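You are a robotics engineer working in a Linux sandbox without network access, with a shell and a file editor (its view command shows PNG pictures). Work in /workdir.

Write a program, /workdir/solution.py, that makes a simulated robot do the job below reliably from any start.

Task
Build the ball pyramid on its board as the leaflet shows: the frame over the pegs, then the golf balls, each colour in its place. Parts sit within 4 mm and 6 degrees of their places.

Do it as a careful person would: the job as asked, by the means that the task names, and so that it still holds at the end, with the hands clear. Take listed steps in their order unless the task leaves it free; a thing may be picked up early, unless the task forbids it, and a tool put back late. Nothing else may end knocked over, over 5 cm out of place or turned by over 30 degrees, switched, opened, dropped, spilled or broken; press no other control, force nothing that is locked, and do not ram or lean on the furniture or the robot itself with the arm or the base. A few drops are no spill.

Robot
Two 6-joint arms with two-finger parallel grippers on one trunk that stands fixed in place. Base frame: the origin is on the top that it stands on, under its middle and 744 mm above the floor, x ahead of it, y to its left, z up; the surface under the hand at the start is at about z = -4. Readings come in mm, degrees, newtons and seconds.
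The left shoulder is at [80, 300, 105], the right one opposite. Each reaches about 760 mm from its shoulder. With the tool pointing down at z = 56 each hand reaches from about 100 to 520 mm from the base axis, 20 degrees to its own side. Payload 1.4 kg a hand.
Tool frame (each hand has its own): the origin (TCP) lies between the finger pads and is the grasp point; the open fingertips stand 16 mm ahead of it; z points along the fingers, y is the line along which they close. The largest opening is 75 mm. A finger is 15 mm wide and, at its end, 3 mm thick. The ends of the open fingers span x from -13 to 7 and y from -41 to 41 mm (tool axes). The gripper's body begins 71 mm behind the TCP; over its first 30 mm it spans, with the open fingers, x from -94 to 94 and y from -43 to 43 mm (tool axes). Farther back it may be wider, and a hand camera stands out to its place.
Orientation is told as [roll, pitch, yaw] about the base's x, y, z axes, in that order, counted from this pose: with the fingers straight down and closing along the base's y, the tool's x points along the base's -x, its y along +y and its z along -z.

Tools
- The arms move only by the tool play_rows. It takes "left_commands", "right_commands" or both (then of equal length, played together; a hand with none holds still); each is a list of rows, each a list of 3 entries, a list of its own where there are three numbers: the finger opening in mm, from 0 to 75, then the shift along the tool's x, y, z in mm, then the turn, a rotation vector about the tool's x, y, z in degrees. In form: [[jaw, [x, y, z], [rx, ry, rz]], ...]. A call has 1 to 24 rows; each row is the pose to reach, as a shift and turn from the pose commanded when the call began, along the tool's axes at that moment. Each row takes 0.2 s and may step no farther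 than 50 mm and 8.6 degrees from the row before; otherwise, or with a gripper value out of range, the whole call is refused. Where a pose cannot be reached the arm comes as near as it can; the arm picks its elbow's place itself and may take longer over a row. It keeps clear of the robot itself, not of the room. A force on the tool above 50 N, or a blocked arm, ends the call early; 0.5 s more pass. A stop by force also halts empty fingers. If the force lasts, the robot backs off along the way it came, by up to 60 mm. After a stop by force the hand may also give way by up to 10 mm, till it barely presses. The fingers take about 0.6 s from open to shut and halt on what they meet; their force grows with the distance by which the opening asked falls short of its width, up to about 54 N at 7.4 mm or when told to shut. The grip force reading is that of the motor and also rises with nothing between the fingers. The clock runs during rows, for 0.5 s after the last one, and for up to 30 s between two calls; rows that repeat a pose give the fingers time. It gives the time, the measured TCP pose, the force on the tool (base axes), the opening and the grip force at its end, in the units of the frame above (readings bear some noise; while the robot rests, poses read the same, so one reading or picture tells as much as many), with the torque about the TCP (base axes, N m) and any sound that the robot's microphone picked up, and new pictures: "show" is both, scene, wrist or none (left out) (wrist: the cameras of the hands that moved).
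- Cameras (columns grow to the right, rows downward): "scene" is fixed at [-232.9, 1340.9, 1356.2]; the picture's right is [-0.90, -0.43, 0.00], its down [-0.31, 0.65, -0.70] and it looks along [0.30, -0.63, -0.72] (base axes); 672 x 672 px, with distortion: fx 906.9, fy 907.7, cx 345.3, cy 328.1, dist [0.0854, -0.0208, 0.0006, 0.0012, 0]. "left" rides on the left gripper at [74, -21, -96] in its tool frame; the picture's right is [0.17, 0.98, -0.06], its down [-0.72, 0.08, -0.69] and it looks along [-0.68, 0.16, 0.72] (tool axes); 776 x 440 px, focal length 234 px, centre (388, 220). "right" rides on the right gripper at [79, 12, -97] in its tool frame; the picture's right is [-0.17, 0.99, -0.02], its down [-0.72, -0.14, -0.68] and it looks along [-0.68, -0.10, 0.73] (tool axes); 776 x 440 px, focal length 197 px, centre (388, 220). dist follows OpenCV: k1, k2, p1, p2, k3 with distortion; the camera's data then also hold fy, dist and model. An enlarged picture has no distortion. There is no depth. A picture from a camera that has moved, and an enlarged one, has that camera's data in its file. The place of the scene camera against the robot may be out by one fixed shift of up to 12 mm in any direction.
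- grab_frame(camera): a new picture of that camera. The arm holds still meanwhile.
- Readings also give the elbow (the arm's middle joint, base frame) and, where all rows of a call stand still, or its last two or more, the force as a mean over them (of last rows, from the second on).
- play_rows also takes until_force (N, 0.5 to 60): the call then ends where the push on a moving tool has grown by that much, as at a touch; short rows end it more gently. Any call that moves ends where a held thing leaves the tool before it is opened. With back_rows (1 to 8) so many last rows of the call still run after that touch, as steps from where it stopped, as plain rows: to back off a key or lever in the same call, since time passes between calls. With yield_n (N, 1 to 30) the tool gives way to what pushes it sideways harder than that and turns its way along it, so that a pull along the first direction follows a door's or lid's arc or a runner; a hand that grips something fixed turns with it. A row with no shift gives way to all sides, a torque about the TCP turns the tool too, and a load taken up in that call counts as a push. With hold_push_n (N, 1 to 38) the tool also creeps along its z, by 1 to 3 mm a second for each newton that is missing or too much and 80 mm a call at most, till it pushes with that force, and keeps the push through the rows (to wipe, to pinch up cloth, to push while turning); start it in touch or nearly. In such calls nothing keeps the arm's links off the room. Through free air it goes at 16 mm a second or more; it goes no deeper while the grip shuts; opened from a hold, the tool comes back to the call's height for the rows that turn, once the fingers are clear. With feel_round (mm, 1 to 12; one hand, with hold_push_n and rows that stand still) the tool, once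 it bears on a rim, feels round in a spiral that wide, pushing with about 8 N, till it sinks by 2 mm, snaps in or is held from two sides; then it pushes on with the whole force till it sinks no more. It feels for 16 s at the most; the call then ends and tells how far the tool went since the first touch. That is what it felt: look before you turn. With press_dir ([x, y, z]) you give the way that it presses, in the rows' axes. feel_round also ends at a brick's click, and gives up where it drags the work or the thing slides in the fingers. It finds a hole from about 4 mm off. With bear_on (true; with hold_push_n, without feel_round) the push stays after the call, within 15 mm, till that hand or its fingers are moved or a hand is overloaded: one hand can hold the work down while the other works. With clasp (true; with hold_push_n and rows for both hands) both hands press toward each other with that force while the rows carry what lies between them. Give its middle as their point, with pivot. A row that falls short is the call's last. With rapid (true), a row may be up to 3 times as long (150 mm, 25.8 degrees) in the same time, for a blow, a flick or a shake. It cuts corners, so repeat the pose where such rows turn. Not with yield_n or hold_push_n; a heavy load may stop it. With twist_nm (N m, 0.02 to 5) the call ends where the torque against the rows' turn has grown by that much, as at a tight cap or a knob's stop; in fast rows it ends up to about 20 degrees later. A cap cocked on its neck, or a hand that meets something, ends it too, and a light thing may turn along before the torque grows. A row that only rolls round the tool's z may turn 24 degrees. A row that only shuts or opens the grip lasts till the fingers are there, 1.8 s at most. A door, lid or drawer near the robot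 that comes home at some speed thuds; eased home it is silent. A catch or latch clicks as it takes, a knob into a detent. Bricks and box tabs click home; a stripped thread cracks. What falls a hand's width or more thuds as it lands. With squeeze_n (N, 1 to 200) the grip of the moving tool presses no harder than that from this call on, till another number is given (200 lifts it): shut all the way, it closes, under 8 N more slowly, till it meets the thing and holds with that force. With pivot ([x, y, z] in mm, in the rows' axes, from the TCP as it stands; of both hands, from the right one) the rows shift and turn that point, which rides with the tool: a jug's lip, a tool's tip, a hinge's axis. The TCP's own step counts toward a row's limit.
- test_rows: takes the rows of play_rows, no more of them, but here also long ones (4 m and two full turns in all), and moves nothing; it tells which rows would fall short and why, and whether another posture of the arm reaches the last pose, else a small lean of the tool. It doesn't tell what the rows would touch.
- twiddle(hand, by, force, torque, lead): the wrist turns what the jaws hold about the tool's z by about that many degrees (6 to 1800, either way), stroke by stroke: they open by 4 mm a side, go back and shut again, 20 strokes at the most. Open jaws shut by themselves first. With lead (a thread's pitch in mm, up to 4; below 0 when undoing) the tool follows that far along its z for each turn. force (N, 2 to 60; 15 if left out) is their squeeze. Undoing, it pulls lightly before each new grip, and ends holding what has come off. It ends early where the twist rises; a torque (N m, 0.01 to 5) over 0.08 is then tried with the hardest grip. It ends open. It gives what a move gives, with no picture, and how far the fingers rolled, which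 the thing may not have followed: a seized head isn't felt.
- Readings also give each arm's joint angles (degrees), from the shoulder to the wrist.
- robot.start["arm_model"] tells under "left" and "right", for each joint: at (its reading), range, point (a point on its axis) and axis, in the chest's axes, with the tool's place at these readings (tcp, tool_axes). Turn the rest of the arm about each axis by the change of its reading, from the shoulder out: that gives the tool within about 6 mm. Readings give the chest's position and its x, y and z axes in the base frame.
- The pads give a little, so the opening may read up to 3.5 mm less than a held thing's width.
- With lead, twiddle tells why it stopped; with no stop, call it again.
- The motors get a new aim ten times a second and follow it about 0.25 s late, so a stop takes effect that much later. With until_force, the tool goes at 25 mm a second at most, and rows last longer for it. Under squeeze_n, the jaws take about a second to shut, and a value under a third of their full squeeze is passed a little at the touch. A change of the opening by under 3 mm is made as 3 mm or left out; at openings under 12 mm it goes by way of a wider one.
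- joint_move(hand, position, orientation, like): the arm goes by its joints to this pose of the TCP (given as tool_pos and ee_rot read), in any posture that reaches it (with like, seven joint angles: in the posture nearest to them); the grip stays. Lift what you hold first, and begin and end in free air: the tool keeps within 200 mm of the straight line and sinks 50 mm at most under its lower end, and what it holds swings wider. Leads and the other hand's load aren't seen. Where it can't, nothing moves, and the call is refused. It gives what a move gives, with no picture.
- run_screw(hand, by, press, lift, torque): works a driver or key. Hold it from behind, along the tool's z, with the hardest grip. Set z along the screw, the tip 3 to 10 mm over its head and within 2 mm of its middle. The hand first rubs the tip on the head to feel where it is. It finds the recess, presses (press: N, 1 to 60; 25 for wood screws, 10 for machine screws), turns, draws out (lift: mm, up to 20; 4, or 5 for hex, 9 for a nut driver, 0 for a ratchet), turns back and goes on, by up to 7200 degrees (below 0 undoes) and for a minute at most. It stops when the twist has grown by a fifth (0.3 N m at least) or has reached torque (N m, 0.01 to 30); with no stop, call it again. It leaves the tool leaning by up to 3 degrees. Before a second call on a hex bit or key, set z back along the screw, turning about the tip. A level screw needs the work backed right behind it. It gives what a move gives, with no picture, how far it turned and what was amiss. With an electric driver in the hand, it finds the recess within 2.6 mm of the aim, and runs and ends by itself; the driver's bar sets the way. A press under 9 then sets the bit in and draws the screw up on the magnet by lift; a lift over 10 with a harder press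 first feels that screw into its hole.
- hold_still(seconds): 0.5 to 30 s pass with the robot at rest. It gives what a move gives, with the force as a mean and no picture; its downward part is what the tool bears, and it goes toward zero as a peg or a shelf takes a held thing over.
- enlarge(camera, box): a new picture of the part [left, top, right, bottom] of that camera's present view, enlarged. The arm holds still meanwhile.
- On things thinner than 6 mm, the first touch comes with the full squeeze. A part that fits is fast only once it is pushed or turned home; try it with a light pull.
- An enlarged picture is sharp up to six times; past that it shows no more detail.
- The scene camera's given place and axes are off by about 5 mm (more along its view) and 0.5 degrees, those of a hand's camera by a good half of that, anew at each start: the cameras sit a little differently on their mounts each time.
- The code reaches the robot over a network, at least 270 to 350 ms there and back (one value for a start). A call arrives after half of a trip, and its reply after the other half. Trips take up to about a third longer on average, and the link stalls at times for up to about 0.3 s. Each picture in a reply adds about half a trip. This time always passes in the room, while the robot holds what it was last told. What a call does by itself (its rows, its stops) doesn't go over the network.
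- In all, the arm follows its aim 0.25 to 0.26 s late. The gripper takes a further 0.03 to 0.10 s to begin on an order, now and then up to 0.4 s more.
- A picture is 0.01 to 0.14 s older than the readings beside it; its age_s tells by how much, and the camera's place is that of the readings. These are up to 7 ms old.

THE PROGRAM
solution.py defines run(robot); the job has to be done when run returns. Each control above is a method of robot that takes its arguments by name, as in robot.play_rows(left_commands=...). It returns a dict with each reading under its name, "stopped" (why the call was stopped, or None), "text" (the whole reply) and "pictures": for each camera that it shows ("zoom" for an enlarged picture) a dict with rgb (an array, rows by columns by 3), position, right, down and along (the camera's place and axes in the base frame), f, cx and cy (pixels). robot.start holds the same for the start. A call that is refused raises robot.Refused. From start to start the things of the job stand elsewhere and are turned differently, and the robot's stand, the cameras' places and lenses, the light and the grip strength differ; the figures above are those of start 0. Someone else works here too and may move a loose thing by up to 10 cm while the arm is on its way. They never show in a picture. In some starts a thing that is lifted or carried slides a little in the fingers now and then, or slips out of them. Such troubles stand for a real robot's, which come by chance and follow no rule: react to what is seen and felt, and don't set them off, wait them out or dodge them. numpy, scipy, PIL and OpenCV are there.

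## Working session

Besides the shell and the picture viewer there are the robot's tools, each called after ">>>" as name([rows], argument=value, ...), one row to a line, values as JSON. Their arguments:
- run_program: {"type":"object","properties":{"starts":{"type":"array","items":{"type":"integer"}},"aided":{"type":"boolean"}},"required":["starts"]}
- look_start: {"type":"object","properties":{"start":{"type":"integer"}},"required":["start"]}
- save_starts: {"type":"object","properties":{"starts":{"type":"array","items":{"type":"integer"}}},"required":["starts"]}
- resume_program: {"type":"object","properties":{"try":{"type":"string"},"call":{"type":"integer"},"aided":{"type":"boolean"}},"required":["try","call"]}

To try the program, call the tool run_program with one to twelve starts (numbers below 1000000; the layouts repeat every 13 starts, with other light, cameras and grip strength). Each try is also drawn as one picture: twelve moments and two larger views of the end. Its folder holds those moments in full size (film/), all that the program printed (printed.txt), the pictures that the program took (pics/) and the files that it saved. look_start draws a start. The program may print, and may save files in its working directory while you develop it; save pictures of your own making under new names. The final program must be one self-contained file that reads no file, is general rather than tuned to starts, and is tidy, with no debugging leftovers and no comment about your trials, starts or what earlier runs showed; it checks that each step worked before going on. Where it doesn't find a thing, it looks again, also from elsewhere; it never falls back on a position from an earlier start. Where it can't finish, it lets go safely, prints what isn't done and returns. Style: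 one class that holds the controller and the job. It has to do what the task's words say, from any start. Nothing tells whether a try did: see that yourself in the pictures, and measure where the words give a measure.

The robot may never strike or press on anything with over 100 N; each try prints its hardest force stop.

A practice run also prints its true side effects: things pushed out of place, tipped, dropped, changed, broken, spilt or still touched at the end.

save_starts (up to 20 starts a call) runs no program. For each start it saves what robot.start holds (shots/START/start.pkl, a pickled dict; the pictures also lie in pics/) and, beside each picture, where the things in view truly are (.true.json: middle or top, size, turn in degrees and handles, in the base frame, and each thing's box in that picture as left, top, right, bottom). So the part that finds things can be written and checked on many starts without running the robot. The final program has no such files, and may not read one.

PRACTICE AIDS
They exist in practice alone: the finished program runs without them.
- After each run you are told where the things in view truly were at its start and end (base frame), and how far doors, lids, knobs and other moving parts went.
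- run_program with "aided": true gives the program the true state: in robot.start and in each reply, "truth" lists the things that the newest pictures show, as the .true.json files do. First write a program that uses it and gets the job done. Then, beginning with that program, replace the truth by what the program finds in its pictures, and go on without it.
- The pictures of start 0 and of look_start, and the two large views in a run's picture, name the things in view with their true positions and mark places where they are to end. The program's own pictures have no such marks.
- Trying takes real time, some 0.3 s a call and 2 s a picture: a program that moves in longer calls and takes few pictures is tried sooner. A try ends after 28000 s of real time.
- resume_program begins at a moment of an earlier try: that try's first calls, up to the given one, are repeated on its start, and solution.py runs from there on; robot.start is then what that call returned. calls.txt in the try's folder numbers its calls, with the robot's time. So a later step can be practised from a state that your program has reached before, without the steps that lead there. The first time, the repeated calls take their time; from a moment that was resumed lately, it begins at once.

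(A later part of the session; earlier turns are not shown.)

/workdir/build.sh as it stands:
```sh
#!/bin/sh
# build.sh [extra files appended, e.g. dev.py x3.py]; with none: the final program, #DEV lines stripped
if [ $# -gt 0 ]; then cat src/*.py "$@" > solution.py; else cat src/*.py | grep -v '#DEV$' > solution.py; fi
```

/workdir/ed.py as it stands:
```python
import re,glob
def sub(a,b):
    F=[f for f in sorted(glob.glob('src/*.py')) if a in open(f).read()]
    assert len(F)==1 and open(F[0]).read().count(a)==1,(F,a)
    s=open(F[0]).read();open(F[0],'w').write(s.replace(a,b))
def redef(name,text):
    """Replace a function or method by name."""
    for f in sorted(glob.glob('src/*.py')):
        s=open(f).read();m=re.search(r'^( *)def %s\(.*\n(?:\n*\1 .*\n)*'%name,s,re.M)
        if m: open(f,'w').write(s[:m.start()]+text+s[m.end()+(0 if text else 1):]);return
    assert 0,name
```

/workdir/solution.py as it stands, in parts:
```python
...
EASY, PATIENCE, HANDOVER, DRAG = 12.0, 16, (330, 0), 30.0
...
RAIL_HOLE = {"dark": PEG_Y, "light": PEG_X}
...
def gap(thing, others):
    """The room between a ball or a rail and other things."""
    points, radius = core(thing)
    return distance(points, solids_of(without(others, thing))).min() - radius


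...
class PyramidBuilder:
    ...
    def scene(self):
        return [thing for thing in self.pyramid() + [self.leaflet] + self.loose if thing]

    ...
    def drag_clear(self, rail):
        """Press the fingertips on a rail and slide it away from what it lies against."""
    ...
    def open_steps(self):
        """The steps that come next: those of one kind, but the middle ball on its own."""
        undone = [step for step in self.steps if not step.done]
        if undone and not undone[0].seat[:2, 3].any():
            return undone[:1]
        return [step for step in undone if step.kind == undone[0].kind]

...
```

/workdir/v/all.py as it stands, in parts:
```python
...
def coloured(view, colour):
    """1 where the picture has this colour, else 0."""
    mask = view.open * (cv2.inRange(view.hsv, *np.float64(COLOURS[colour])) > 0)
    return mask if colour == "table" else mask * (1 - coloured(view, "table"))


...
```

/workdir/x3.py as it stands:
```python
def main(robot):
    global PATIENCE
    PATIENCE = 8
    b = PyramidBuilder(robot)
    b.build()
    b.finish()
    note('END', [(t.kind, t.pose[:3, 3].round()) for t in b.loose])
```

>>> run_program(starts=[0,1,2,3,5,27826], aided=true)

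```text
start 0: the program ran to its end; ended at 366 s after 132 calls; force stops 0; side effects: none; picture: runs/039_start0/film.png
truly, at the start (base frame, mm): pyramid board middle [297.0, 189.0, 16.0], turned 169.0 degrees; dark rail middle [469.0, 142.0, 4.0], turned -84.0 degrees; light rail middle [345.0, 0.0, 4.0], turned 1.0 degrees; dark rail middle [311.0, -52.0, 4.0], turned 170.0 degrees; light rail middle [292.0, 371.0, 4.0], turned 160.0 degrees; orange golf ball middle [566.0, 547.0, 17.0], turned -34.0 degrees; white golf ball middle [179.0, -296.0, 17.0], turned -164.0 degrees; orange golf ball middle [494.0, 323.0, 17.0], turned 51.0 degrees; white golf ball middle [250.0, -288.0, 17.0], turned -90.0 degrees; white golf ball middle [368.0, 518.0, 22.0], turned 167.0 degrees; white golf ball middle [260.0, -199.0, 22.0], turned -177.0 degrees; orange golf ball middle [227.0, 660.0, 17.0], turned 69.0 degrees; white golf ball middle [268.0, -125.0, 22.0], turned -33.0 degrees; orange golf ball middle [520.0, -112.0, 17.0], turned 112.0 degrees; yellow golf ball middle [500.0, 639.0, 17.0], turned -20.0 degrees; yellow golf ball middle [133.0, -62.0, 17.0], turned 30.0 degrees
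truly, at the end (base frame, mm): pyramid board middle [297.0, 189.0, 16.0], turned 169.0 degrees; dark rail middle [383.0, 162.0, 25.0], turned -101.0 degrees; light rail middle [345.0, 0.0, 4.0], turned 1.0 degrees; dark rail middle [206.0, 195.0, 25.0], turned 79.0 degrees; light rail middle [292.0, 371.0, 4.0], turned 160.0 degrees; orange golf ball middle [566.0, 547.0, 17.0], turned -34.0 degrees; orange golf ball middle [494.0, 323.0, 17.0], turned 51.0 degrees; white golf ball middle [250.0, -288.0, 17.0], turned -90.0 degrees; white golf ball middle [368.0, 518.0, 22.0], turned 167.0 degrees; white golf ball middle [260.0, -199.0, 22.0], turned -177.0 degrees; orange golf ball middle [227.0, 660.0, 17.0], turned 69.0 degrees; orange golf ball middle [520.0, -112.0, 17.0], turned 112.0 degrees; yellow golf ball middle [500.0, 639.0, 17.0], turned -20.0 degrees; yellow golf ball middle [318.0, 662.0, 17.0], turned 162.0 degrees; yellow golf ball middle [516.0, -203.0, 17.0], turned -10.0 degrees; pink golf ball middle [426.0, 499.0, 22.0], turned -108.0 degrees
[(array([309., -54.]), 19.6), (array([407., 157.]), -0.1)]
True 1 [(array([407., 157.]), -0.4)]
True 1 [(array([419., 155.]), 11.2)]
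True 2 []
The pyramid is built.

start 1: the program ran to its end; ended at 843 s after 288 calls; force stops 0; side effects: none; picture: runs/039_start1/film.png
truly, at the start (base frame, mm): pyramid board middle [345.0, -126.0, 16.0], turned -85.0 degrees; dark rail middle [109.0, -126.0, 4.0], turned -88.0 degrees; light rail middle [452.0, -319.0, 4.0], turned 173.0 degrees; dark rail middle [286.0, 88.0, 4.0], turned 6.0 degrees; light rail middle [285.0, 37.0, 4.0], turned 179.0 degrees; orange golf ball middle [264.0, 328.0, 17.0], turned -173.0 degrees; white golf ball middle [113.0, -443.0, 17.0], turned -76.0 degrees; orange golf ball middle [378.0, 178.0, 22.0], turned -173.0 degrees; white golf ball middle [269.0, -610.0, 17.0], turned -178.0 degrees; white golf ball middle [103.0, 15.0, 17.0], turned -145.0 degrees; white golf ball middle [633.0, -381.0, 17.0], turned -92.0 degrees; orange golf ball middle [398.0, 390.0, 17.0], turned -25.0 degrees; white golf ball middle [487.0, -559.0, 17.0], turned 0.0 degrees; orange golf ball middle [514.0, -232.0, 17.0], turned 90.0 degrees; yellow golf ball middle [71.0, 161.0, 17.0], turned 84.0 degrees; yellow golf ball middle [322.0, -280.0, 17.0], turned -84.0 degrees
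truly, at the end (base frame, mm): pyramid board middle [345.0, -126.0, 16.0], turned -85.0 degrees; dark rail middle [348.0, -36.0, 25.0], turned 5.0 degrees; light rail middle [452.0, -319.0, 4.0], turned 173.0 degrees; dark rail middle [362.0, -213.0, 25.0], turned -175.0 degrees; light rail middle [285.0, 37.0, 4.0], turned 179.0 degrees; orange golf ball middle [264.0, 328.0, 17.0], turned -173.0 degrees; white golf ball middle [113.0, -443.0, 17.0], turned -76.0 degrees; orange golf ball middle [378.0, 178.0, 22.0], turned -173.0 degrees; white golf ball middle [269.0, -610.0, 17.0], turned -178.0 degrees; white golf ball middle [103.0, 15.0, 17.0], turned -145.0 degrees; white golf ball middle [633.0, -381.0, 17.0], turned -92.0 degrees; orange golf ball middle [398.0, 390.0, 17.0], turned -25.0 degrees; white golf ball middle [487.0, -559.0, 17.0], turned 0.0 degrees; orange golf ball middle [514.0, -232.0, 17.0], turned 90.0 degrees; yellow golf ball middle [71.0, 161.0, 17.0], turned 84.0 degrees; yellow golf ball middle [322.0, -280.0, 17.0], turned -84.0 degrees
[(array([ 108., -124.]), 30.0), (array([ 462., -120.]), 0.2)]
True 1 []
False 1 []
False 1 []
False 1 []
False 1 [(array([ 462., -114.]), 1.2)]
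False 1 []
True 1 [(array([ 476., -109.]), 15.3)]
True 2 []
The pyramid is built.

start 2: the program ran to its end; ended at 369 s after 137 calls; force stops 0; side effects: none; picture: runs/039_start2/film.png
truly, at the start (base frame, mm): pyramid board middle [298.0, 186.0, 12.0], turned -94.0 degrees; dark rail middle [348.0, 336.0, 0.0], turned -9.0 degrees; light rail middle [192.0, 49.0, 0.0], turned -3.0 degrees; dark rail middle [284.0, 441.0, 0.0], turned -4.0 degrees; light rail middle [301.0, -13.0, 0.0], turned -4.0 degrees; orange golf ball middle [473.0, 338.0, 13.0], turned 32.0 degrees; white golf ball middle [134.0, -38.0, 13.0], turned -19.0 degrees; orange golf ball middle [179.0, 376.0, 13.0], turned 8.0 degrees; white golf ball middle [26.0, 153.0, 13.0], turned -29.0 degrees; white golf ball middle [555.0, 582.0, 13.0], turned -3.0 degrees; white golf ball middle [246.0, -262.0, 13.0], turned 145.0 degrees; orange golf ball middle [332.0, 696.0, 13.0], turned 152.0 degrees; white golf ball middle [325.0, -143.0, 18.0], turned -80.0 degrees; orange golf ball middle [420.0, -265.0, 13.0], turned 3.0 degrees; yellow golf ball middle [151.0, 491.0, 13.0], turned 139.0 degrees; yellow golf ball middle [518.0, -105.0, 13.0], turned 57.0 degrees
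truly, at the end (base frame, mm): pyramid board middle [298.0, 187.0, 12.0], turned -94.0 degrees; dark rail middle [302.0, 100.0, 21.0], turned 176.0 degrees; light rail middle [192.0, 49.0, 0.0], turned -3.0 degrees; dark rail middle [314.0, 272.0, 21.0], turned -4.0 degrees; light rail middle [301.0, -13.0, 0.0], turned -4.0 degrees; orange golf ball middle [473.0, 338.0, 13.0], turned 32.0 degrees; orange golf ball middle [179.0, 376.0, 13.0], turned 8.0 degrees; white golf ball middle [26.0, 153.0, 13.0], turned -29.0 degrees; white golf ball middle [555.0, 582.0, 13.0], turned -3.0 degrees; white golf ball middle [246.0, -262.0, 13.0], turned 145.0 degrees; orange golf ball middle [332.0, 696.0, 13.0], turned 152.0 degrees; white golf ball middle [325.0, -143.0, 18.0], turned -80.0 degrees; orange golf ball middle [420.0, -265.0, 13.0], turned 3.0 degrees; yellow golf ball middle [151.0, 491.0, 13.0], turned 139.0 degrees; yellow golf ball middle [518.0, -105.0, 13.0], turned 57.0 degrees; yellow golf ball middle [510.0, 432.0, 13.0], turned -83.0 degrees
[(array([284., 441.]), 41.3), (array([411., 176.]), 0.0)]
True 1 [(array([411., 176.]), 0.1)]
True 1 [(array([415., 181.]), 4.0)]
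True 1 [(array([422., 185.]), 11.1)]
True 2 []
The pyramid is built.

start 3: the program ran to its end; ended at 290 s after 101 calls; force stops 0; side effects: none; picture: runs/039_start3/film.png
truly, at the start (base frame, mm): pyramid board middle [280.0, 253.0, 13.0], turned -97.0 degrees; dark rail middle [342.0, 13.0, 1.0], turned -19.0 degrees; light rail middle [232.0, 106.0, 1.0], turned -9.0 degrees; dark rail middle [426.0, 447.0, 1.0], turned -12.0 degrees; light rail middle [390.0, 398.0, 1.0], turned -23.0 degrees; orange golf ball middle [276.0, 726.0, 14.0], turned -1.0 degrees; white golf ball middle [519.0, -100.0, 14.0], turned 137.0 degrees; orange golf ball middle [355.0, 695.0, 14.0], turned -81.0 degrees; white golf ball middle [367.0, -254.0, 14.0], turned 127.0 degrees; white golf ball middle [653.0, 490.0, 14.0], turned -67.0 degrees; white golf ball middle [433.0, 147.0, 14.0], turned 5.0 degrees; orange golf ball middle [555.0, 651.0, 14.0], turned 0.0 degrees; white golf ball middle [465.0, 46.0, 14.0], turned 3.0 degrees; orange golf ball middle [60.0, 79.0, 14.0], turned -107.0 degrees; yellow golf ball middle [520.0, 376.0, 14.0], turned 153.0 degrees; yellow golf ball middle [283.0, -269.0, 14.0], turned 16.0 degrees
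truly, at the end (base frame, mm): pyramid board middle [280.0, 254.0, 13.0], turned -97.0 degrees; dark rail middle [300.0, 339.0, 22.0], turned -7.0 degrees; light rail middle [232.0, 106.0, 1.0], turned -9.0 degrees; dark rail middle [280.0, 166.0, 22.0], turned -7.0 degrees; light rail middle [390.0, 398.0, 1.0], turned -23.0 degrees; orange golf ball middle [276.0, 726.0, 14.0], turned -1.0 degrees; white golf ball middle [519.0, -100.0, 14.0], turned 137.0 degrees; orange golf ball middle [355.0, 695.0, 14.0], turned -81.0 degrees; white golf ball middle [367.0, -254.0, 14.0], turned 127.0 degrees; white golf ball middle [653.0, 490.0, 14.0], turned -67.0 degrees; white golf ball middle [433.0, 147.0, 14.0], turned 5.0 degrees; orange golf ball middle [555.0, 651.0, 14.0], turned 0.0 degrees; white golf ball middle [465.0, 46.0, 14.0], turned 3.0 degrees; orange golf ball middle [60.0, 79.0, 14.0], turned -107.0 degrees; yellow golf ball middle [520.0, 376.0, 14.0], turned 153.0 degrees; yellow golf ball middle [283.0, -269.0, 14.0], turned 16.0 degrees
no shove
[(array([344.,  14.]), 39.9), (array([426., 446.]), 25.8)]
True 1 [(array([426., 446.]), 26.1)]
True 2 []
The pyramid is built.

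start 5: the program ran to its end; ended at 385 s after 141 calls; force stops 0; side effects: none; picture: runs/039_start5/film.png
truly, at the start (base frame, mm): pyramid board middle [257.0, 302.0, 17.0], turned -101.0 degrees; dark rail middle [306.0, 450.0, 4.0], turned -14.0 degrees; light rail middle [300.0, 106.0, 4.0], turned -25.0 degrees; dark rail middle [330.0, 495.0, 4.0], turned -11.0 degrees; light rail middle [253.0, 47.0, 4.0], turned -5.0 degrees; orange golf ball middle [453.0, 712.0, 18.0], turned -127.0 degrees; white golf ball middle [508.0, -65.0, 18.0], turned 8.0 degrees; orange golf ball middle [322.0, 735.0, 18.0], turned 9.0 degrees; white golf ball middle [395.0, -173.0, 18.0], turned 6.0 degrees; white golf ball middle [90.0, 499.0, 18.0], turned 51.0 degrees; white golf ball middle [245.0, -177.0, 18.0], turned -177.0 degrees; orange golf ball middle [529.0, 517.0, 18.0], turned 104.0 degrees; white golf ball middle [95.0, 16.0, 18.0], turned -169.0 degrees; orange golf ball middle [454.0, 283.0, 18.0], turned -34.0 degrees; yellow golf ball middle [242.0, 587.0, 23.0], turned -133.0 degrees; yellow golf ball middle [50.0, -95.0, 18.0], turned 41.0 degrees
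truly, at the end (base frame, mm): pyramid board middle [257.0, 303.0, 17.0], turned -101.0 degrees; dark rail middle [286.0, 392.0, 27.0], turned 169.0 degrees; light rail middle [300.0, 106.0, 4.0], turned -25.0 degrees; dark rail middle [249.0, 209.0, 27.0], turned -11.0 degrees; light rail middle [253.0, 47.0, 4.0], turned -5.0 degrees; orange golf ball middle [453.0, 712.0, 18.0], turned -127.0 degrees; white golf ball middle [508.0, -65.0, 18.0], turned 8.0 degrees; orange golf ball middle [322.0, 735.0, 18.0], turned 9.0 degrees; white golf ball middle [395.0, -173.0, 18.0], turned 6.0 degrees; white golf ball middle [90.0, 499.0, 18.0], turned 51.0 degrees; white golf ball middle [245.0, -177.0, 18.0], turned -177.0 degrees; orange golf ball middle [529.0, 517.0, 18.0], turned 104.0 degrees; white golf ball middle [95.0, 16.0, 18.0], turned -169.0 degrees; orange golf ball middle [454.0, 283.0, 18.0], turned -34.0 degrees; yellow golf ball middle [242.0, 587.0, 23.0], turned -133.0 degrees; yellow golf ball middle [50.0, -95.0, 18.0], turned 41.0 degrees
[(array([330., 496.]), 47.2), (array([376., 277.]), 0.6)]
True 1 [(array([376., 277.]), 1.0)]
True 1 [(array([382., 265.]), 8.9)]
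True 1 [(array([386., 273.]), 11.7)]
True 2 []
The pyramid is built.

start 27826: the program ran to its end; ended at 384 s after 141 calls; force stops 0; side effects: none; picture: runs/039_start27826/film.png
truly, at the start (base frame, mm): pyramid board middle [303.0, -251.0, 13.0], turned -177.0 degrees; dark rail middle [335.0, -116.0, 2.0], turned 3.0 degrees; light rail middle [428.0, -412.0, 2.0], turned 15.0 degrees; dark rail middle [353.0, -26.0, 2.0], turned 7.0 degrees; light rail middle [293.0, -495.0, 2.0], turned 11.0 degrees; orange golf ball middle [109.0, -156.0, 14.0], turned -120.0 degrees; white golf ball middle [347.0, -554.0, 19.0], turned -54.0 degrees; orange golf ball middle [555.0, 123.0, 14.0], turned -13.0 degrees; white golf ball middle [567.0, -627.0, 14.0], turned -38.0 degrees; white golf ball middle [495.0, -187.0, 14.0], turned -157.0 degrees; white golf ball middle [290.0, -568.0, 19.0], turned 49.0 degrees; orange golf ball middle [106.0, 179.0, 14.0], turned 36.0 degrees; white golf ball middle [155.0, -421.0, 14.0], turned -13.0 degrees; orange golf ball middle [529.0, -473.0, 14.0], turned -137.0 degrees; yellow golf ball middle [162.0, -24.0, 14.0], turned 89.0 degrees; yellow golf ball middle [156.0, -698.0, 14.0], turned 64.0 degrees
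truly, at the end (base frame, mm): pyramid board middle [303.0, -251.0, 13.0], turned -178.0 degrees; dark rail middle [218.0, -266.0, 22.0], turned 92.0 degrees; light rail middle [428.0, -412.0, 2.0], turned 15.0 degrees; dark rail middle [390.0, -258.0, 22.0], turned 92.0 degrees; light rail middle [293.0, -495.0, 2.0], turned 11.0 degrees; white golf ball middle [347.0, -554.0, 19.0], turned -54.0 degrees; white golf ball middle [567.0, -627.0, 14.0], turned -38.0 degrees; white golf ball middle [495.0, -187.0, 14.0], turned -157.0 degrees; white golf ball middle [290.0, -568.0, 19.0], turned 49.0 degrees; white golf ball middle [155.0, -421.0, 14.0], turned -13.0 degrees; orange golf ball middle [529.0, -473.0, 14.0], turned -137.0 degrees; yellow golf ball middle [162.0, -24.0, 14.0], turned 89.0 degrees; yellow golf ball middle [156.0, -698.0, 14.0], turned 64.0 degrees; yellow golf ball middle [305.0, 227.0, 14.0], turned 89.0 degrees; yellow golf ball middle [406.0, -717.0, 14.0], turned -161.0 degrees; ball holder middle [384.0, -581.0, -1.0], turned -76.0 degrees
[(array([354., -24.]), 24.5), (array([ 308., -363.]), -0.2)]
True 1 [(array([ 308., -363.]), -0.6)]
True 1 [(array([ 307., -370.]), 5.8)]
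True 1 [(array([ 297., -378.]), 13.3)]
True 2 []
The pyramid is built.
```

```bash
cd /workdir && grep -v "glide\|  board\|  rail\|ANCHOR" runs/039_start1/notes.txt | sed 's/array(//g;s/np.float64//g;s/  */ /g' | cut -c1-190 | sed -n 4,60p; grep -h DRAG runs/039_*/notes.txt | cut -c1-170
```

```text
[63 221s] width 18.7 19.6 [ 1.2 -0.39 -0.69]
[80 254s] round [([ 462., -120., 14.]), 0, (0.86), [ -0.7, 2.8, -10.1]))] [([109.0, -126.0, 4.0], 0), ([461.0, -117.0, 4.0], 0)] {}
[80 254s] STEP ('dark', 'left', [ 107.93, -124.36, 3.42]), 0, [348.36, -35.79, 24.73]), 2.8)
[83 273s] hover dark seen True [ 108.08 -124.81 3.69] 0 moved [ 0.15 -0.45 0.27] sup 0.65 217 truth [ 0.9 -1.2 0.3]
[85 277s] rise [ 0.11 -0.11 0.43] sup 0.53 0.82 208
[87 281s] width 18.7 19.6 [-0.1 -0.56 -0.49]
[90 288s] load [ 0.02 0.14 -0.04 0.54 0.75 0.42] 0.91 0.91 108 [-1.3 -0.9 -0.9]
[90 288s] way 2.1 [-52.43 34.23 59.73 78.41 9.52 52.8 ] drop 2
[92 291s] load [ 0.02 0.01 0.13 -0.37 -0.24 0.01] 0.95 0.95 107 [-1.1 -1.4 -0.2]
[92 291s] off [-1. 0.97 26.53] [-1.02 1.18 26.94]
[93 294s] engaged 3.8
[94 295s] seat [-0.2 -0.26 0.1 0.01 0.64 1.27] F [1.5, -2.5, 2.2]
[96 298s] stroke [-0. 8. -1.] [-0.88 3.83 -2.46]
[97 300s] stroke [ 8. 8. -1.] [ 3.53 4.56 -0.66]
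[98 301s] stroke [-8. 8. -1.] [-2.17 3.98 -0.45]
[102 308s] placed True truth [ 1. 0.1 -1. ]
[102 308s] STEP None
[102 308s] SEARCH
[129 377s] found dlloooopwwwwwyyyy
[129 377s] STEP None
[131 390s] hover dark seen False [ 460.32 -114.85 3.59] 0 moved [0. 0. 0.] sup 0.64 94 truth [ 0.7 -2.2 0.4]
[131 390s] DRAG dark [ 460.32 -114.85 3.59] 0 -1.3 None [ 0.7 -2.2 0.4]
[131 390s] SEARCH
[159 467s] found dlloooopwwwwwyyyy
[159 467s] STEP None
[161 480s] hover dark seen False [ 461.31 -116.33 3.65] 0 moved [0. 0. 0.] sup 0.55 76 truth [-0.3 -0.7 0.4]
[161 480s] DRAG dark [ 461.31 -116.33 3.65] 0 -1.0 None [-0.3 -0.7 0.4]
[161 480s] SEARCH
[190 559s] found dlloooopwwwwwyyyy
[190 559s] STEP None
[192 574s] hover dark seen True [ 461.84 -114.45 5.41] 90 moved [0.96 1.43 1.83] sup 0.52 100 truth [-0.8 -2.5 -1.4]
[192 574s] DRAG dark [ 461.84 -114.45 5.41] 90 1.2 None [-0.8 -2.5 -1.4]
[192 574s] SEARCH
[221 652s] found dlloooopwwwwwyyyy
[221 652s] STEP None
[223 667s] hover dark seen False [ 461.25 -115.87 3.61] 0 moved [0. 0. 0.] sup 0.78 130 truth [-0.3 -1.1 0.4]
[223 667s] DRAG dark [ 461.25 -115.87 3.61] 0 0.2 None [-0.3 -1.1 0.4]
[223 667s] SEARCH
[252 744s] found dlloooopwwwwwyyyy
[252 744s] STEP None
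[254 760s] hover dark seen True [ 461.73 -115.1 3.8 ] 0 moved [1.32 0.36 0.2 ] sup 0.52 78 truth [-0.7 -1.9 0.2]
[254 760s] DRAG dark [ 461.73 -115.1 3.8 ] 0 0.7 [ 26.23 26.03 77.29 58.43 -8.12 -23.22] [-0.7 -1.9 0.2]
[261 776s] round [([ 476., -109., 4.]), 0, (0.88), [-0.7, -2. , -0.2]))] [([348.0, -36.0, 25.0], 0), ([475.0, -111.0, 4.0], 0)] {}
[261 776s] STEP ('dark', 'right', [ 475.69, -108.98, 4.15]), 0, [ 363.37, -209.76, 25.87]), 6.7)
[263 783s] hover dark seen True [ 475.85 -111.16 3.74] 0 moved [ 0.16 -2.19 -0.42] sup 0.92 219 truth [-0.8 0.2 0.3]
[265 787s] rise [0.01 0.21 0.15] sup 0.90 0.91 217
[267 791s] width 18.7 19.6 [-1.84 0.95 -0.01]
[270 798s] load [-0.01 -1.28 0.47 1.06 -0.24 1.56] 0.81 0.81 116 [-1.4 -1.2 -1.3]
[270 798s] way 2.3 [ 15.38 15.03 89.44 77.52 -0.79 -13.42] drop 4
[272 802s] load [-0. 0.16 -0.15 -0.05 0.74 0.11] 0.70 0.70 118 [-1.4 -1.6 -1.3]
[272 802s] off [ 0.01 -0.5 27.81] [-0.03 -0.02 28.12]
[273 805s] engaged 4.0
[274 807s] seat [ 0.15 -0.39 0.26 0.87 0.37 2.28] F [0.9, 1.6, 1.7]
[276 810s] stroke [-0. -8. -1.] [-0.9 -4.18 -2.71]
[277 812s] stroke [ 8. -8. -1.] [-0.19 -4.73 -2.08]
[278 813s] stroke [-8. -8. -1.] [-1.8 -4.54 -2.16]
[282 819s] placed True truth [-1. -1.5 -1.1]
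[100 291s] DRAG dark [406.86 156.98   4.15] 0 -0.3 [-21.23  33.68  64.78  81.18   0.04  10.15] [ 0.1  0.  -0.2]
[131 390s] DRAG dark [ 460.32 -114.85    3.59] 0 -1.3 None [ 0.7 -2.2  0.4]
[161 480s] DRAG dark [ 461.31 -116.33    3.65] 0 -1.0 None [-0.3 -0.7  0.4]
[192 574s] DRAG dark [ 461.84 -114.45    5.41] 90 1.2 None [-0.8 -2.5 -1.4]
[223 667s] DRAG dark [ 461.25 -115.87    3.61] 0 0.2 None [-0.3 -1.1  0.4]
[254 760s] DRAG dark [ 461.73 -115.1     3.8 ] 0 0.7 [ 26.23  26.03  77.29  58.43  -8.12 -23.22] [-0.7 -1.9  0.2]
[98 279s] DRAG dark [410.54 175.95   0.63] 0 0.2 [-16.56  35.18  63.86  83.37  -2.32  10.95] [-0.5  2.  -0.6]
[106 296s] DRAG dark [415.06 180.09   0.5 ] 0 4.4 [-15.86  36.08  62.44  83.89  -2.32  10.19] [-1.1  0.9 -0.5]
[101 293s] DRAG dark [ 308.77 -362.94    2.56] 0 -0.8 [-23.63   0.26 109.1   70.61  -0.85 -67.05] [-1.8 -0.1 -0.6]
[109 310s] DRAG dark [ 306.86 -368.8     2.64] 0 4.4 [-24.87   0.48 108.85  70.63  -0.88 -65.28] [-1.9 -0.2 -0.6]
[102 293s] DRAG dark [376.37 279.32   4.37] 0 0.8 [ -4.66  21.35  83.3   77.08  -0.97 -10.51] [-1.4 -2.3 -0.4]
[110 316s] DRAG dark [382.46 265.89   4.41] 0 9.5 [-6.63 23.07 80.89 77.77 -0.99 -8.62] [-0.5 -1.9 -0.4]
```

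```bash
cd /workdir && ./build.sh && python3 lint.py | grep -v "self$"; grep -n "def close_in" -A72 solution.py; grep -n "def advance" -A22 solution.py; grep -c "" solution.py; grep -n "note(\|LOG\|truth\|DEV" solution.py
```

```text
UNDEFINED set() 1727 lines
1447:    def close_in(self, arm, thing, grip):
1448-        """Hover over a thing and look at it from close by.  Returns the way to it, if any."""
1449-        way = None
1450-        for looks in range(4):
1451-            way = self.way(arm, thing, grip, way)
1452-            if not way or (looks and abs(way.hover - arm.aim).max() < 9):
1453-                return way
1454-            if looks == 3 or not self.travel(arm, way.hover, way.jaw):
1455-                break
1456-            view = self.look(arm)
1457-            self.observe(view)
1458-            if thing.shot is not view.shot:
1459-                self.loose = without(self.loose, thing)
1460-                break
1461-        return self.shun(way)
1462-
1463-    def drag_clear(self, rail):
1464-        """Press the fingertips on a rail and slide it away from what it lies against."""
1465-        def room(pull):
1466-            q = self.posture(arm, pull @ way.tool)
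1467-            clear = min(joint_room(q), self.clearance(arm, q, way.jaw, self.obstacles(arm, rail)))
1468-            return clear > 0, gap(moved(rail, pull @ rail.pose), without(self.scene(), rail))
1469-
1470-        arm = self.nearest_arm(rail)
1471-        beneath = shift(0, 0, -extent(rail, 2) / 2) @ turn(0, 0, 90) @ turn(rolled(rail), 0, 0)
1472-        tips = (shift(1, 0, FINGERTIP) @ turn(0, lean, 0) @ TOOL_DOWN for lean in (0, 20, -20))
1473-        way = next(filter(None, (self.close_in(arm, rail, tip @ beneath) for tip in tips)), None)
1474-        if not way:
1475-            return False
1476-        pull = max((shift(*step) for step in DRAG * circle(12)), key=room)
1477-        if all(self.glide(arm, shift(0, 0, up) @ way.tool, 2.5) < 6 for up in (RISE, 2)):
1478-            for tool in (way.tool, pull @ way.tool):
1479-                self.move(arm, [self.posture(arm, shift(0, 0, -6) @ tool)], pace=0.08)
1480-        self.withdraw(arm)
1481-        self.loose = without(self.loose, rail)
1482-        self.look_round(arm, rail.kind)
1483-        return True
1484-
1485-    def pick(self, arm, thing, grip):
1486-        """Grip a thing and lift it."""
1487-        way = self.close_in(arm, thing, grip)
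1488-        if not way:
1489-            return False
1490-        arm.jaw = way.jaw
1491-        if self.glide(arm, shift(0, 0, RISE) @ way.tool, 3) < 12:
1492-            fit = self.fit(self.look(arm), [thing], without(self.scene(), thing),
1493-                           (0.05, 0.05, 0.3, 2, 2, 1), 8, 4)
1494-            tool = fit.pose @ inv(thing.pose) @ way.tool
1495-            if fit.overall > 0.6 and self.glide(arm, tool, 3) < 6:
1496-                self.set_jaw(arm, 0)
1497-                arm.held = moved(thing, grip)
1498-                if self.holds(arm):
1499-                    self.loose = without(self.loose, thing)
1500-                else:
1501-                    self.set_jaw(arm, way.jaw)
1502-        self.withdraw(arm)
1503-        return self.holds(arm) or self.shun(way)
1504-
1505-    def measure_load(self, arm, view):
1506-        """Correct the pose of the held thing, which may have slid or swung in the fingers.
1507-
1508-        False if it is gone, or is a rail that can't be made out.
1509-        """
1510-        def best(changes, spread, reaches):
1511-            pads = self.tool(arm) @ shift(0, 0, FINGERTIP / 2)
1512-            guesses = [moved(load, pads @ turn(0, swing, 0) @ inv(pads) @ load.pose
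1513-                             @ shift(slide, 0, 0)) for swing, slide in changes]
1514-            return max((self.fit(view, [guess], [], spread, reach, 3)
1515-                        for guess in guesses for reach in reaches), key=lambda fit: fit.support)
1516-
1517-        view.load = []
1518-        if not self.holds(arm):
1519-            return False
1681:    def advance(self):
1682-        """Make one move and check it.  False if the table has to be searched."""
1683-        plan = self.next_move()
1684-        if not plan:
1685-            return any(self.drag_clear(rail) for rail in self.loose
1686-                       if rail.kind in RAIL_HOLE and gap(rail, self.scene()) < DRAG / 2)
1687-        arm, kind = plan.arm, plan.thing.kind
1688-        step = self.pick(arm, plan.thing, plan.grip) and getattr(plan.goal, "step", None)
1689-        if step and self.place(arm, step):
1690-            stage_done = all(other.done for other in self.steps if other.kind == kind)
1691-            return self.inspect() if stage_done and kind in ("dark", "light", "pink") else True
1692-        if not step:
1693-            self.lay_down(arm, plan.goal)
1694-        self.let_go(arm)
1695-        self.look_round(arm, kind)
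1696-        return not step or self.inspect()
1697-
1698-    def build(self):
1699-        """Work until the pyramid stands, or until it no longer grows."""
1700-        if not any(self.learn_scene() for _ in SURVEY_OFFSETS):
1701-            return
1702-        most, setbacks = 0, 0
1703-        while setbacks < PATIENCE and self.open_steps():
1726
```

```bash
cd /workdir && cat > e17.py <<'EOF'
from ed import *
sub('''            return any(self.drag_clear(rail) for rail in self.loose
                       if rail.kind in RAIL_HOLE and gap(rail, self.scene()) < DRAG / 2)
''','''            wanted = RAIL_HOLE.keys() & {step.kind for step in self.open_steps()}
            return any(self.drag_clear(rail) for rail in self.loose
                       if rail.kind in wanted and gap(rail, self.scene()) < DRAG / 2)
''')
EOF
python3 e17.py && ./build.sh && python3 lint.py | grep -v "self$"; cp solution.py v/final_040.py; rm -rf v/src_040; cp -r src v/src_040
```

```text
UNDEFINED set() 1728 lines
```

>>> run_program(starts=[29127,30428,31729,33030,34331,35632,36933,38234])

```text
start 29127: the program ran to its end; ended at 1007 s after 392 calls; force stops 0; side effects: none; picture: runs/040_start29127/film.png
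truly, at the start (base frame, mm): pyramid board middle [255.0, 229.0, 16.0], turned -88.0 degrees; dark rail middle [343.0, 383.0, 3.0], turned -13.0 degrees; light rail middle [270.0, 82.0, 3.0], turned -3.0 degrees; dark rail middle [285.0, 445.0, 3.0], turned -3.0 degrees; light rail middle [260.0, 11.0, 3.0], turned -4.0 degrees; orange golf ball middle [116.0, 429.0, 17.0], turned -5.0 degrees; white golf ball middle [323.0, -300.0, 17.0], turned 134.0 degrees; orange golf ball middle [380.0, 697.0, 17.0], turned 152.0 degrees; white golf ball middle [555.0, -56.0, 17.0], turned -167.0 degrees; white golf ball middle [116.0, 651.0, 17.0], turned -24.0 degrees; white golf ball middle [246.0, -90.0, 22.0], turned -95.0 degrees; orange golf ball middle [207.0, 678.0, 17.0], turned 12.0 degrees; white golf ball middle [99.0, 3.0, 17.0], turned 27.0 degrees; orange golf ball middle [468.0, 13.0, 17.0], turned -38.0 degrees; yellow golf ball middle [573.0, 572.0, 17.0], turned -163.0 degrees; yellow golf ball middle [65.0, -105.0, 17.0], turned 155.0 degrees
truly, at the end (base frame, mm): pyramid board middle [254.0, 229.0, 16.0], turned -88.0 degrees; dark rail middle [262.0, 323.0, 26.0], turned 2.0 degrees; light rail middle [179.0, 226.0, 26.0], turned -88.0 degrees; dark rail middle [269.0, 134.0, 26.0], turned 2.0 degrees; light rail middle [353.0, 233.0, 26.0], turned -88.0 degrees; orange golf ball middle [220.0, 179.0, 34.0], turned -166.0 degrees; white golf ball middle [266.0, 229.0, 34.0], turned -158.0 degrees; orange golf ball middle [316.0, 183.0, 34.0], turned 113.0 degrees; white golf ball middle [268.0, 181.0, 34.0], turned -127.0 degrees; white golf ball middle [314.0, 231.0, 34.0], turned -120.0 degrees; white golf ball middle [218.0, 227.0, 34.0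], turned -32.0 degrees; orange golf ball middle [312.0, 279.0, 34.0], turned -17.0 degrees; white golf ball middle [264.0, 277.0, 34.0], turned 66.0 degrees; orange golf ball middle [216.0, 275.0, 34.0], turned 39.0 degrees; yellow golf ball middle [241.0, 252.0, 63.0], turned 167.0 degrees; yellow golf ball middle [289.0, 254.0, 63.0], turned -98.0 degrees
The pyramid is built.

start 30428: the program ran to its end; ended at 1017 s after 380 calls; force stops 0; side effects: none; picture: runs/040_start30428/film.png
truly, at the start (base frame, mm): pyramid board middle [282.0, -275.0, 11.0], turned -99.0 degrees; dark rail middle [295.0, -101.0, -2.0], turned -16.0 degrees; light rail middle [184.0, -430.0, -2.0], turned 171.0 degrees; dark rail middle [129.0, 135.0, -2.0], turned 75.0 degrees; light rail middle [314.0, -489.0, -2.0], turned -4.0 degrees; orange golf ball middle [411.0, 162.0, 12.0], turned -8.0 degrees; white golf ball middle [321.0, -569.0, 17.0], turned -171.0 degrees; orange golf ball middle [43.0, -105.0, 12.0], turned 175.0 degrees; white golf ball middle [292.0, -741.0, 12.0], turned 9.0 degrees; white golf ball middle [313.0, 174.0, 12.0], turned 155.0 degrees; white golf ball middle [137.0, -508.0, 12.0], turned 172.0 degrees; orange golf ball middle [306.0, -37.0, 12.0], turned -42.0 degrees; white golf ball middle [518.0, -671.0, 12.0], turned -147.0 degrees; orange golf ball middle [448.0, -320.0, 12.0], turned 11.0 degrees; yellow golf ball middle [477.0, -83.0, 12.0], turned 109.0 degrees; yellow golf ball middle [35.0, -505.0, 12.0], turned -157.0 degrees
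truly, at the end (base frame, mm): pyramid board middle [282.0, -275.0, 11.0], turned -99.0 degrees; dark rail middle [279.0, -367.0, 20.0], turned -9.0 degrees; light rail middle [210.0, -265.0, 20.0], turned -99.0 degrees; dark rail middle [306.0, -186.0, 20.0], turned -9.0 degrees; light rail middle [376.0, -290.0, 20.0], turned 81.0 degrees; orange golf ball middle [345.0, -238.0, 28.0], turned -29.0 degrees; white golf ball middle [300.0, -231.0, 28.0], turned -72.0 degrees; orange golf ball middle [332.0, -329.0, 28.0], turned 74.0 degrees; white golf ball middle [293.0, -277.0, 28.0], turned 48.0 degrees; white golf ball middle [247.0, -270.0, 28.0], turned 84.0 degrees; white golf ball middle [286.0, -322.0, 28.0], turned 170.0 degrees; orange golf ball middle [240.0, -315.0, 28.0], turned -137.0 degrees; white golf ball middle [339.0, -283.0, 28.0], turned -102.0 degrees; orange golf ball middle [254.0, -224.0, 28.0], turned 143.0 degrees; yellow golf ball middle [273.0, -250.0, 55.0], turned 158.0 degrees; yellow golf ball middle [267.0, -296.0, 55.0], turned -43.0 degrees
The pyramid is built.

start 31729: the program ran to its end; ended at 1042 s after 379 calls; force stops 0; side effects: none; picture: runs/040_start31729/film.png
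truly, at the start (base frame, mm): pyramid board middle [236.0, -200.0, 17.0], turned -88.0 degrees; dark rail middle [233.0, -56.0, 4.0], turned -6.0 degrees; light rail middle [248.0, -373.0, 4.0], turned 4.0 degrees; dark rail middle [227.0, -2.0, 4.0], turned -9.0 degrees; light rail middle [290.0, -417.0, 4.0], turned 2.0 degrees; orange golf ball middle [68.0, 138.0, 17.0], turned 50.0 degrees; white golf ball middle [425.0, -266.0, 17.0], turned 153.0 degrees; orange golf ball middle [241.0, 298.0, 17.0], turned -104.0 degrees; white golf ball middle [549.0, -447.0, 17.0], turned -1.0 degrees; white golf ball middle [-1.0, -185.0, 17.0], turned 55.0 degrees; white golf ball middle [100.0, -533.0, 17.0], turned -91.0 degrees; orange golf ball middle [528.0, 142.0, 17.0], turned -125.0 degrees; white golf ball middle [431.0, -399.0, 17.0], turned -80.0 degrees; orange golf ball middle [339.0, -649.0, 17.0], turned -62.0 degrees; yellow golf ball middle [391.0, -4.0, 17.0], turned -51.0 degrees; yellow golf ball middle [209.0, -669.0, 17.0], turned 20.0 degrees
truly, at the end (base frame, mm): pyramid board middle [235.0, -199.0, 17.0], turned -89.0 degrees; dark rail middle [248.0, -288.0, 26.0], turned -179.0 degrees; light rail middle [163.0, -200.0, 26.0], turned 91.0 degrees; dark rail middle [244.0, -109.0, 26.0], turned -179.0 degrees; light rail middle [329.0, -197.0, 26.0], turned 91.0 degrees; orange golf ball middle [200.0, -154.0, 33.0], turned -19.0 degrees; white golf ball middle [247.0, -244.0, 33.0], turned -121.0 degrees; white golf ball middle [246.0, -198.0, 33.0], turned 97.0 degrees; orange golf ball middle [202.0, -245.0, 33.0], turned 136.0 degrees; white golf ball middle [201.0, -199.0, 33.0], turned -37.0 degrees; orange golf ball middle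 [292.0, -243.0, 33.0], turned -23.0 degrees; yellow golf ball middle [223.0, -176.0, 60.0], turned 0.0 degrees; yellow golf ball middle [224.0, -221.0, 60.0], turned 89.0 degrees; yellow golf ball middle [268.0, -175.0, 60.0], turned 75.0 degrees; pink golf ball middle [246.0, -198.0, 88.0], turned -96.0 degrees; ball holder middle [303.0, -529.0, 2.0], turned -86.0 degrees
The pyramid is built.

start 33030: the program ran to its end; ended at 1036 s after 384 calls; force stops 0; side effects: none; picture: runs/040_start33030/film.png
truly, at the start (base frame, mm): pyramid board middle [275.0, 206.0, 17.0], turned -83.0 degrees; dark rail middle [326.0, 44.0, 5.0], turned -23.0 degrees; light rail middle [273.0, 357.0, 5.0], turned -8.0 degrees; dark rail middle [281.0, 402.0, 5.0], turned -10.0 degrees; light rail middle [313.0, -35.0, 5.0], turned -11.0 degrees; orange golf ball middle [330.0, 653.0, 18.0], turned 153.0 degrees; white golf ball middle [92.0, -11.0, 18.0], turned -139.0 degrees; orange golf ball middle [470.0, 384.0, 18.0], turned 156.0 degrees; white golf ball middle [494.0, -263.0, 18.0], turned 97.0 degrees; white golf ball middle [485.0, 265.0, 18.0], turned -157.0 degrees; white golf ball middle [527.0, -68.0, 18.0], turned -9.0 degrees; orange golf ball middle [511.0, 655.0, 18.0], turned 149.0 degrees; white golf ball middle [543.0, -133.0, 18.0], turned -76.0 degrees; orange golf ball middle [296.0, -246.0, 18.0], turned -161.0 degrees; yellow golf ball middle [165.0, 451.0, 18.0], turned 123.0 degrees; yellow golf ball middle [39.0, -126.0, 18.0], turned 15.0 degrees
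truly, at the end (base frame, mm): pyramid board middle [274.0, 206.0, 17.0], turned -83.0 degrees; dark rail middle [295.0, 123.0, 26.0], turned 7.0 degrees; light rail middle [363.0, 217.0, 26.0], turned -83.0 degrees; dark rail middle [275.0, 292.0, 26.0], turned 7.0 degrees; light rail middle [207.0, 198.0, 26.0], turned -83.0 degrees; orange golf ball middle [237.0, 245.0, 33.0], turned 152.0 degrees; white golf ball middle [328.0, 212.0, 33.0], turned -28.0 degrees; orange golf ball middle [247.0, 159.0, 33.0], turned 15.0 degrees; white golf ball middle [285.0, 207.0, 33.0], turned 148.0 degrees; white golf ball middle [242.0, 202.0, 33.0], turned -145.0 degrees; white golf ball middle [290.0, 164.0, 33.0], turned 117.0 degrees; orange golf ball middle [333.0, 169.0, 33.0], turned 77.0 degrees; white golf ball middle [280.0, 250.0, 33.0], turned 6.0 degrees; orange golf ball middle [322.0, 255.0, 33.0], turned -39.0 degrees; yellow golf ball middle [304.0, 231.0, 59.0], turned 94.0 degrees; yellow golf ball middle [309.0, 188.0, 59.0], turned 33.0 degrees
The pyramid is built.

start 34331: the program ran to its end; ended at 1014 s after 377 calls; force stops 0; side effects: none; picture: runs/040_start34331/film.png
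truly, at the start (base frame, mm): pyramid board middle [342.0, -273.0, 16.0], turned -90.0 degrees; dark rail middle [327.0, -95.0, 4.0], turned 12.0 degrees; light rail middle [367.0, -419.0, 4.0], turned 9.0 degrees; dark rail middle [323.0, -21.0, 4.0], turned 7.0 degrees; light rail middle [361.0, -463.0, 4.0], turned 7.0 degrees; orange golf ball middle [254.0, 252.0, 16.0], turned 49.0 degrees; white golf ball middle [512.0, -241.0, 16.0], turned 115.0 degrees; orange golf ball middle [266.0, 186.0, 16.0], turned -90.0 degrees; white golf ball middle [162.0, -453.0, 16.0], turned 94.0 degrees; white golf ball middle [178.0, -89.0, 16.0], turned -169.0 degrees; white golf ball middle [98.0, -447.0, 16.0], turned 66.0 degrees; orange golf ball middle [501.0, -16.0, 16.0], turned -173.0 degrees; white golf ball middle [331.0, -613.0, 21.0], turned -92.0 degrees; orange golf ball middle [528.0, -349.0, 16.0], turned 149.0 degrees; yellow golf ball middle [609.0, 56.0, 16.0], turned 12.0 degrees; yellow golf ball middle [654.0, -633.0, 16.0], turned -119.0 degrees
truly, at the end (base frame, mm): pyramid board middle [341.0, -273.0, 16.0], turned -90.0 degrees; dark rail middle [351.0, -189.0, 24.0], turned 0.0 degrees; light rail middle [273.0, -273.0, 24.0], turned 90.0 degrees; dark rail middle [352.0, -357.0, 24.0], turned 0.0 degrees; light rail middle [429.0, -273.0, 24.0], turned 90.0 degrees; orange golf ball middle [394.0, -230.0, 31.0], turned 21.0 degrees; white golf ball middle [352.0, -316.0, 31.0], turned 31.0 degrees; orange golf ball middle [394.0, -316.0, 31.0], turned 164.0 degrees; white golf ball middle [308.0, -273.0, 31.0], turned 180.0 degrees; white golf ball middle [351.0, -230.0, 31.0], turned -157.0 degrees; white golf ball middle [394.0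, -273.0, 31.0], turned -173.0 degrees; orange golf ball middle [309.0, -316.0, 31.0], turned 116.0 degrees; white golf ball middle [351.0, -273.0, 31.0], turned -36.0 degrees; orange golf ball middle [308.0, -231.0, 31.0], turned -151.0 degrees; yellow golf ball middle [330.0, -252.0, 57.0], turned -58.0 degrees; yellow golf ball middle [330.0, -295.0, 57.0], turned -68.0 degrees
The pyramid is built.

start 35632: the program ran to its end; ended at 973 s after 379 calls; force stops 0; side effects: none; picture: runs/040_start35632/film.png
truly, at the start (base frame, mm): pyramid board middle [263.0, 290.0, 14.0], turned -82.0 degrees; dark rail middle [241.0, 449.0, 2.0], turned -5.0 degrees; light rail middle [228.0, 100.0, 2.0], turned 175.0 degrees; dark rail middle [283.0, 485.0, 2.0], turned -7.0 degrees; light rail middle [249.0, 30.0, 2.0], turned 7.0 degrees; orange golf ball middle [94.0, 429.0, 15.0], turned -20.0 degrees; white golf ball middle [317.0, -34.0, 20.0], turned -3.0 degrees; orange golf ball middle [27.0, 705.0, 15.0], turned 171.0 degrees; white golf ball middle [441.0, 158.0, 15.0], turned -163.0 degrees; white golf ball middle [436.0, 440.0, 15.0], turned -14.0 degrees; white golf ball middle [146.0, -123.0, 15.0], turned 13.0 degrees; orange golf ball middle [556.0, 573.0, 15.0], turned 94.0 degrees; white golf ball middle [476.0, -195.0, 15.0], turned -157.0 degrees; orange golf ball middle [464.0, 74.0, 15.0], turned -130.0 degrees; yellow golf ball middle [468.0, 530.0, 15.0], turned -68.0 degrees; yellow golf ball middle [314.0, -222.0, 15.0], turned 145.0 degrees
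truly, at the end (base frame, mm): pyramid board middle [262.0, 289.0, 14.0], turned -82.0 degrees; dark rail middle [285.0, 202.0, 23.0], turned 8.0 degrees; light rail middle [354.0, 302.0, 23.0], turned 98.0 degrees; dark rail middle [260.0, 378.0, 23.0], turned 8.0 degrees; light rail middle [191.0, 279.0, 23.0], turned -82.0 degrees; orange golf ball middle [234.0, 239.0, 30.0], turned 110.0 degrees; white golf ball middle [228.0, 284.0, 30.0], turned 66.0 degrees; orange golf ball middle [324.0, 251.0, 30.0], turned 43.0 degrees; white golf ball middle [266.0, 335.0, 30.0], turned -59.0 degrees; white golf ball middle [279.0, 245.0, 30.0], turned -94.0 degrees; white golf ball middle [317.0, 296.0, 30.0], turned 89.0 degrees; orange golf ball middle [311.0, 341.0, 30.0], turned 113.0 degrees; white golf ball middle [273.0, 290.0, 30.0], turned -105.0 degrees; orange golf ball middle [222.0, 329.0, 30.0], turned -54.0 degrees; yellow golf ball middle [247.0, 309.0, 58.0], turned -55.0 degrees; yellow golf ball middle [292.0, 316.0, 58.0], turned -131.0 degrees
The pyramid is built.

start 36933: the program ran to its end; ended at 1047 s after 414 calls; force stops 0; side effects: none; picture: runs/040_start36933/film.png
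truly, at the start (base frame, mm): pyramid board middle [297.0, 189.0, 16.0], turned 169.0 degrees; dark rail middle [469.0, 142.0, 4.0], turned -84.0 degrees; light rail middle [345.0, 0.0, 4.0], turned 1.0 degrees; dark rail middle [311.0, -52.0, 4.0], turned 170.0 degrees; light rail middle [292.0, 371.0, 4.0], turned 160.0 degrees; orange golf ball middle [566.0, 547.0, 17.0], turned -34.0 degrees; white golf ball middle [179.0, -296.0, 17.0], turned -164.0 degrees; orange golf ball middle [494.0, 323.0, 17.0], turned 51.0 degrees; white golf ball middle [250.0, -288.0, 17.0], turned -90.0 degrees; white golf ball middle [368.0, 518.0, 22.0], turned 167.0 degrees; white golf ball middle [260.0, -199.0, 22.0], turned -177.0 degrees; orange golf ball middle [227.0, 660.0, 17.0], turned 69.0 degrees; white golf ball middle [268.0, -124.0, 22.0], turned -33.0 degrees; orange golf ball middle [520.0, -112.0, 17.0], turned 112.0 degrees; yellow golf ball middle [500.0, 639.0, 17.0], turned -20.0 degrees; yellow golf ball middle [133.0, -62.0, 17.0], turned 30.0 degrees
truly, at the end (base frame, mm): pyramid board middle [297.0, 189.0, 16.0], turned 169.0 degrees; dark rail middle [206.0, 196.0, 25.0], turned -101.0 degrees; light rail middle [310.0, 260.0, 26.0], turned -11.0 degrees; dark rail middle [384.0, 162.0, 25.0], turned 79.0 degrees; light rail middle [278.0, 96.0, 26.0], turned 169.0 degrees; orange golf ball middle [331.0, 125.0, 33.0], turned -132.0 degrees; white golf ball middle [295.0, 178.0, 33.0], turned -72.0 degrees; orange golf ball middle [258.0, 232.0, 33.0], turned 83.0 degrees; white golf ball middle [286.0, 133.0, 33.0], turned -7.0 degrees; white golf ball middle [250.0, 187.0, 33.0], turned 124.0 degrees; white golf ball middle [340.0, 170.0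, 33.0], turned -133.0 degrees; orange golf ball middle [348.0, 215.0, 33.0], turned 43.0 degrees; white golf ball middle [303.0, 223.0, 33.0], turned -10.0 degrees; orange golf ball middle [241.0, 142.0, 33.0], turned 174.0 degrees; yellow golf ball middle [321.0, 197.0, 60.0], turned -25.0 degrees; yellow golf ball middle [313.0, 151.0, 60.0], turned 52.0 degrees
The pyramid is built.

start 38234: the program ran to its end; ended at 1138 s after 407 calls; force stops 0; side effects: none; picture: runs/040_start38234/film.png
truly, at the start (base frame, mm): pyramid board middle [345.0, -126.0, 16.0], turned -85.0 degrees; dark rail middle [109.0, -126.0, 4.0], turned -88.0 degrees; light rail middle [452.0, -319.0, 4.0], turned 173.0 degrees; dark rail middle [286.0, 88.0, 4.0], turned 6.0 degrees; light rail middle [285.0, 37.0, 4.0], turned 179.0 degrees; orange golf ball middle [264.0, 328.0, 17.0], turned -173.0 degrees; orange golf ball middle [378.0, 178.0, 22.0], turned -173.0 degrees; white golf ball middle [269.0, -610.0, 17.0], turned -178.0 degrees; white golf ball middle [103.0, 15.0, 17.0], turned -145.0 degrees; white golf ball middle [633.0, -381.0, 17.0], turned -92.0 degrees; orange golf ball middle [398.0, 390.0, 17.0], turned -25.0 degrees; white golf ball middle [487.0, -559.0, 17.0], turned 0.0 degrees; orange golf ball middle [514.0, -232.0, 17.0], turned 90.0 degrees; yellow golf ball middle [71.0, 161.0, 17.0], turned 84.0 degrees; yellow golf ball middle [322.0, -280.0, 17.0], turned -84.0 degrees; yellow golf ball middle [477.0, 104.0, 17.0], turned 28.0 degrees
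truly, at the end (base frame, mm): pyramid board middle [345.0, -126.0, 16.0], turned -85.0 degrees; dark rail middle [347.0, -37.0, 25.0], turned 5.0 degrees; light rail middle [274.0, -132.0, 26.0], turned -85.0 degrees; dark rail middle [362.0, -213.0, 25.0], turned 5.0 degrees; light rail middle [437.0, -118.0, 26.0], turned 95.0 degrees; orange golf ball middle [307.0, -84.0, 33.0], turned 171.0 degrees; white golf ball middle [310.0, -129.0, 33.0], turned 43.0 degrees; orange golf ball middle [314.0, -174.0, 33.0], turned 78.0 degrees; white golf ball middle [355.0, -125.0, 33.0], turned -92.0 degrees; white golf ball middle [359.0, -170.0, 33.0], turned 171.0 degrees; white golf ball middle [352.0, -80.0, 33.0], turned -17.0 degrees; orange golf ball middle [396.0, -76.0, 33.0], turned 6.0 degrees; white golf ball middle [400.0, -121.0, 33.0], turned 80.0 degrees; orange golf ball middle [404.0, -166.0, 33.0], turned 42.0 degrees; yellow golf ball middle [380.0, -146.0, 60.0], turned -24.0 degrees; yellow golf ball middle [331.0, -104.0, 60.0], turned -44.0 degrees
The pyramid is built.
```

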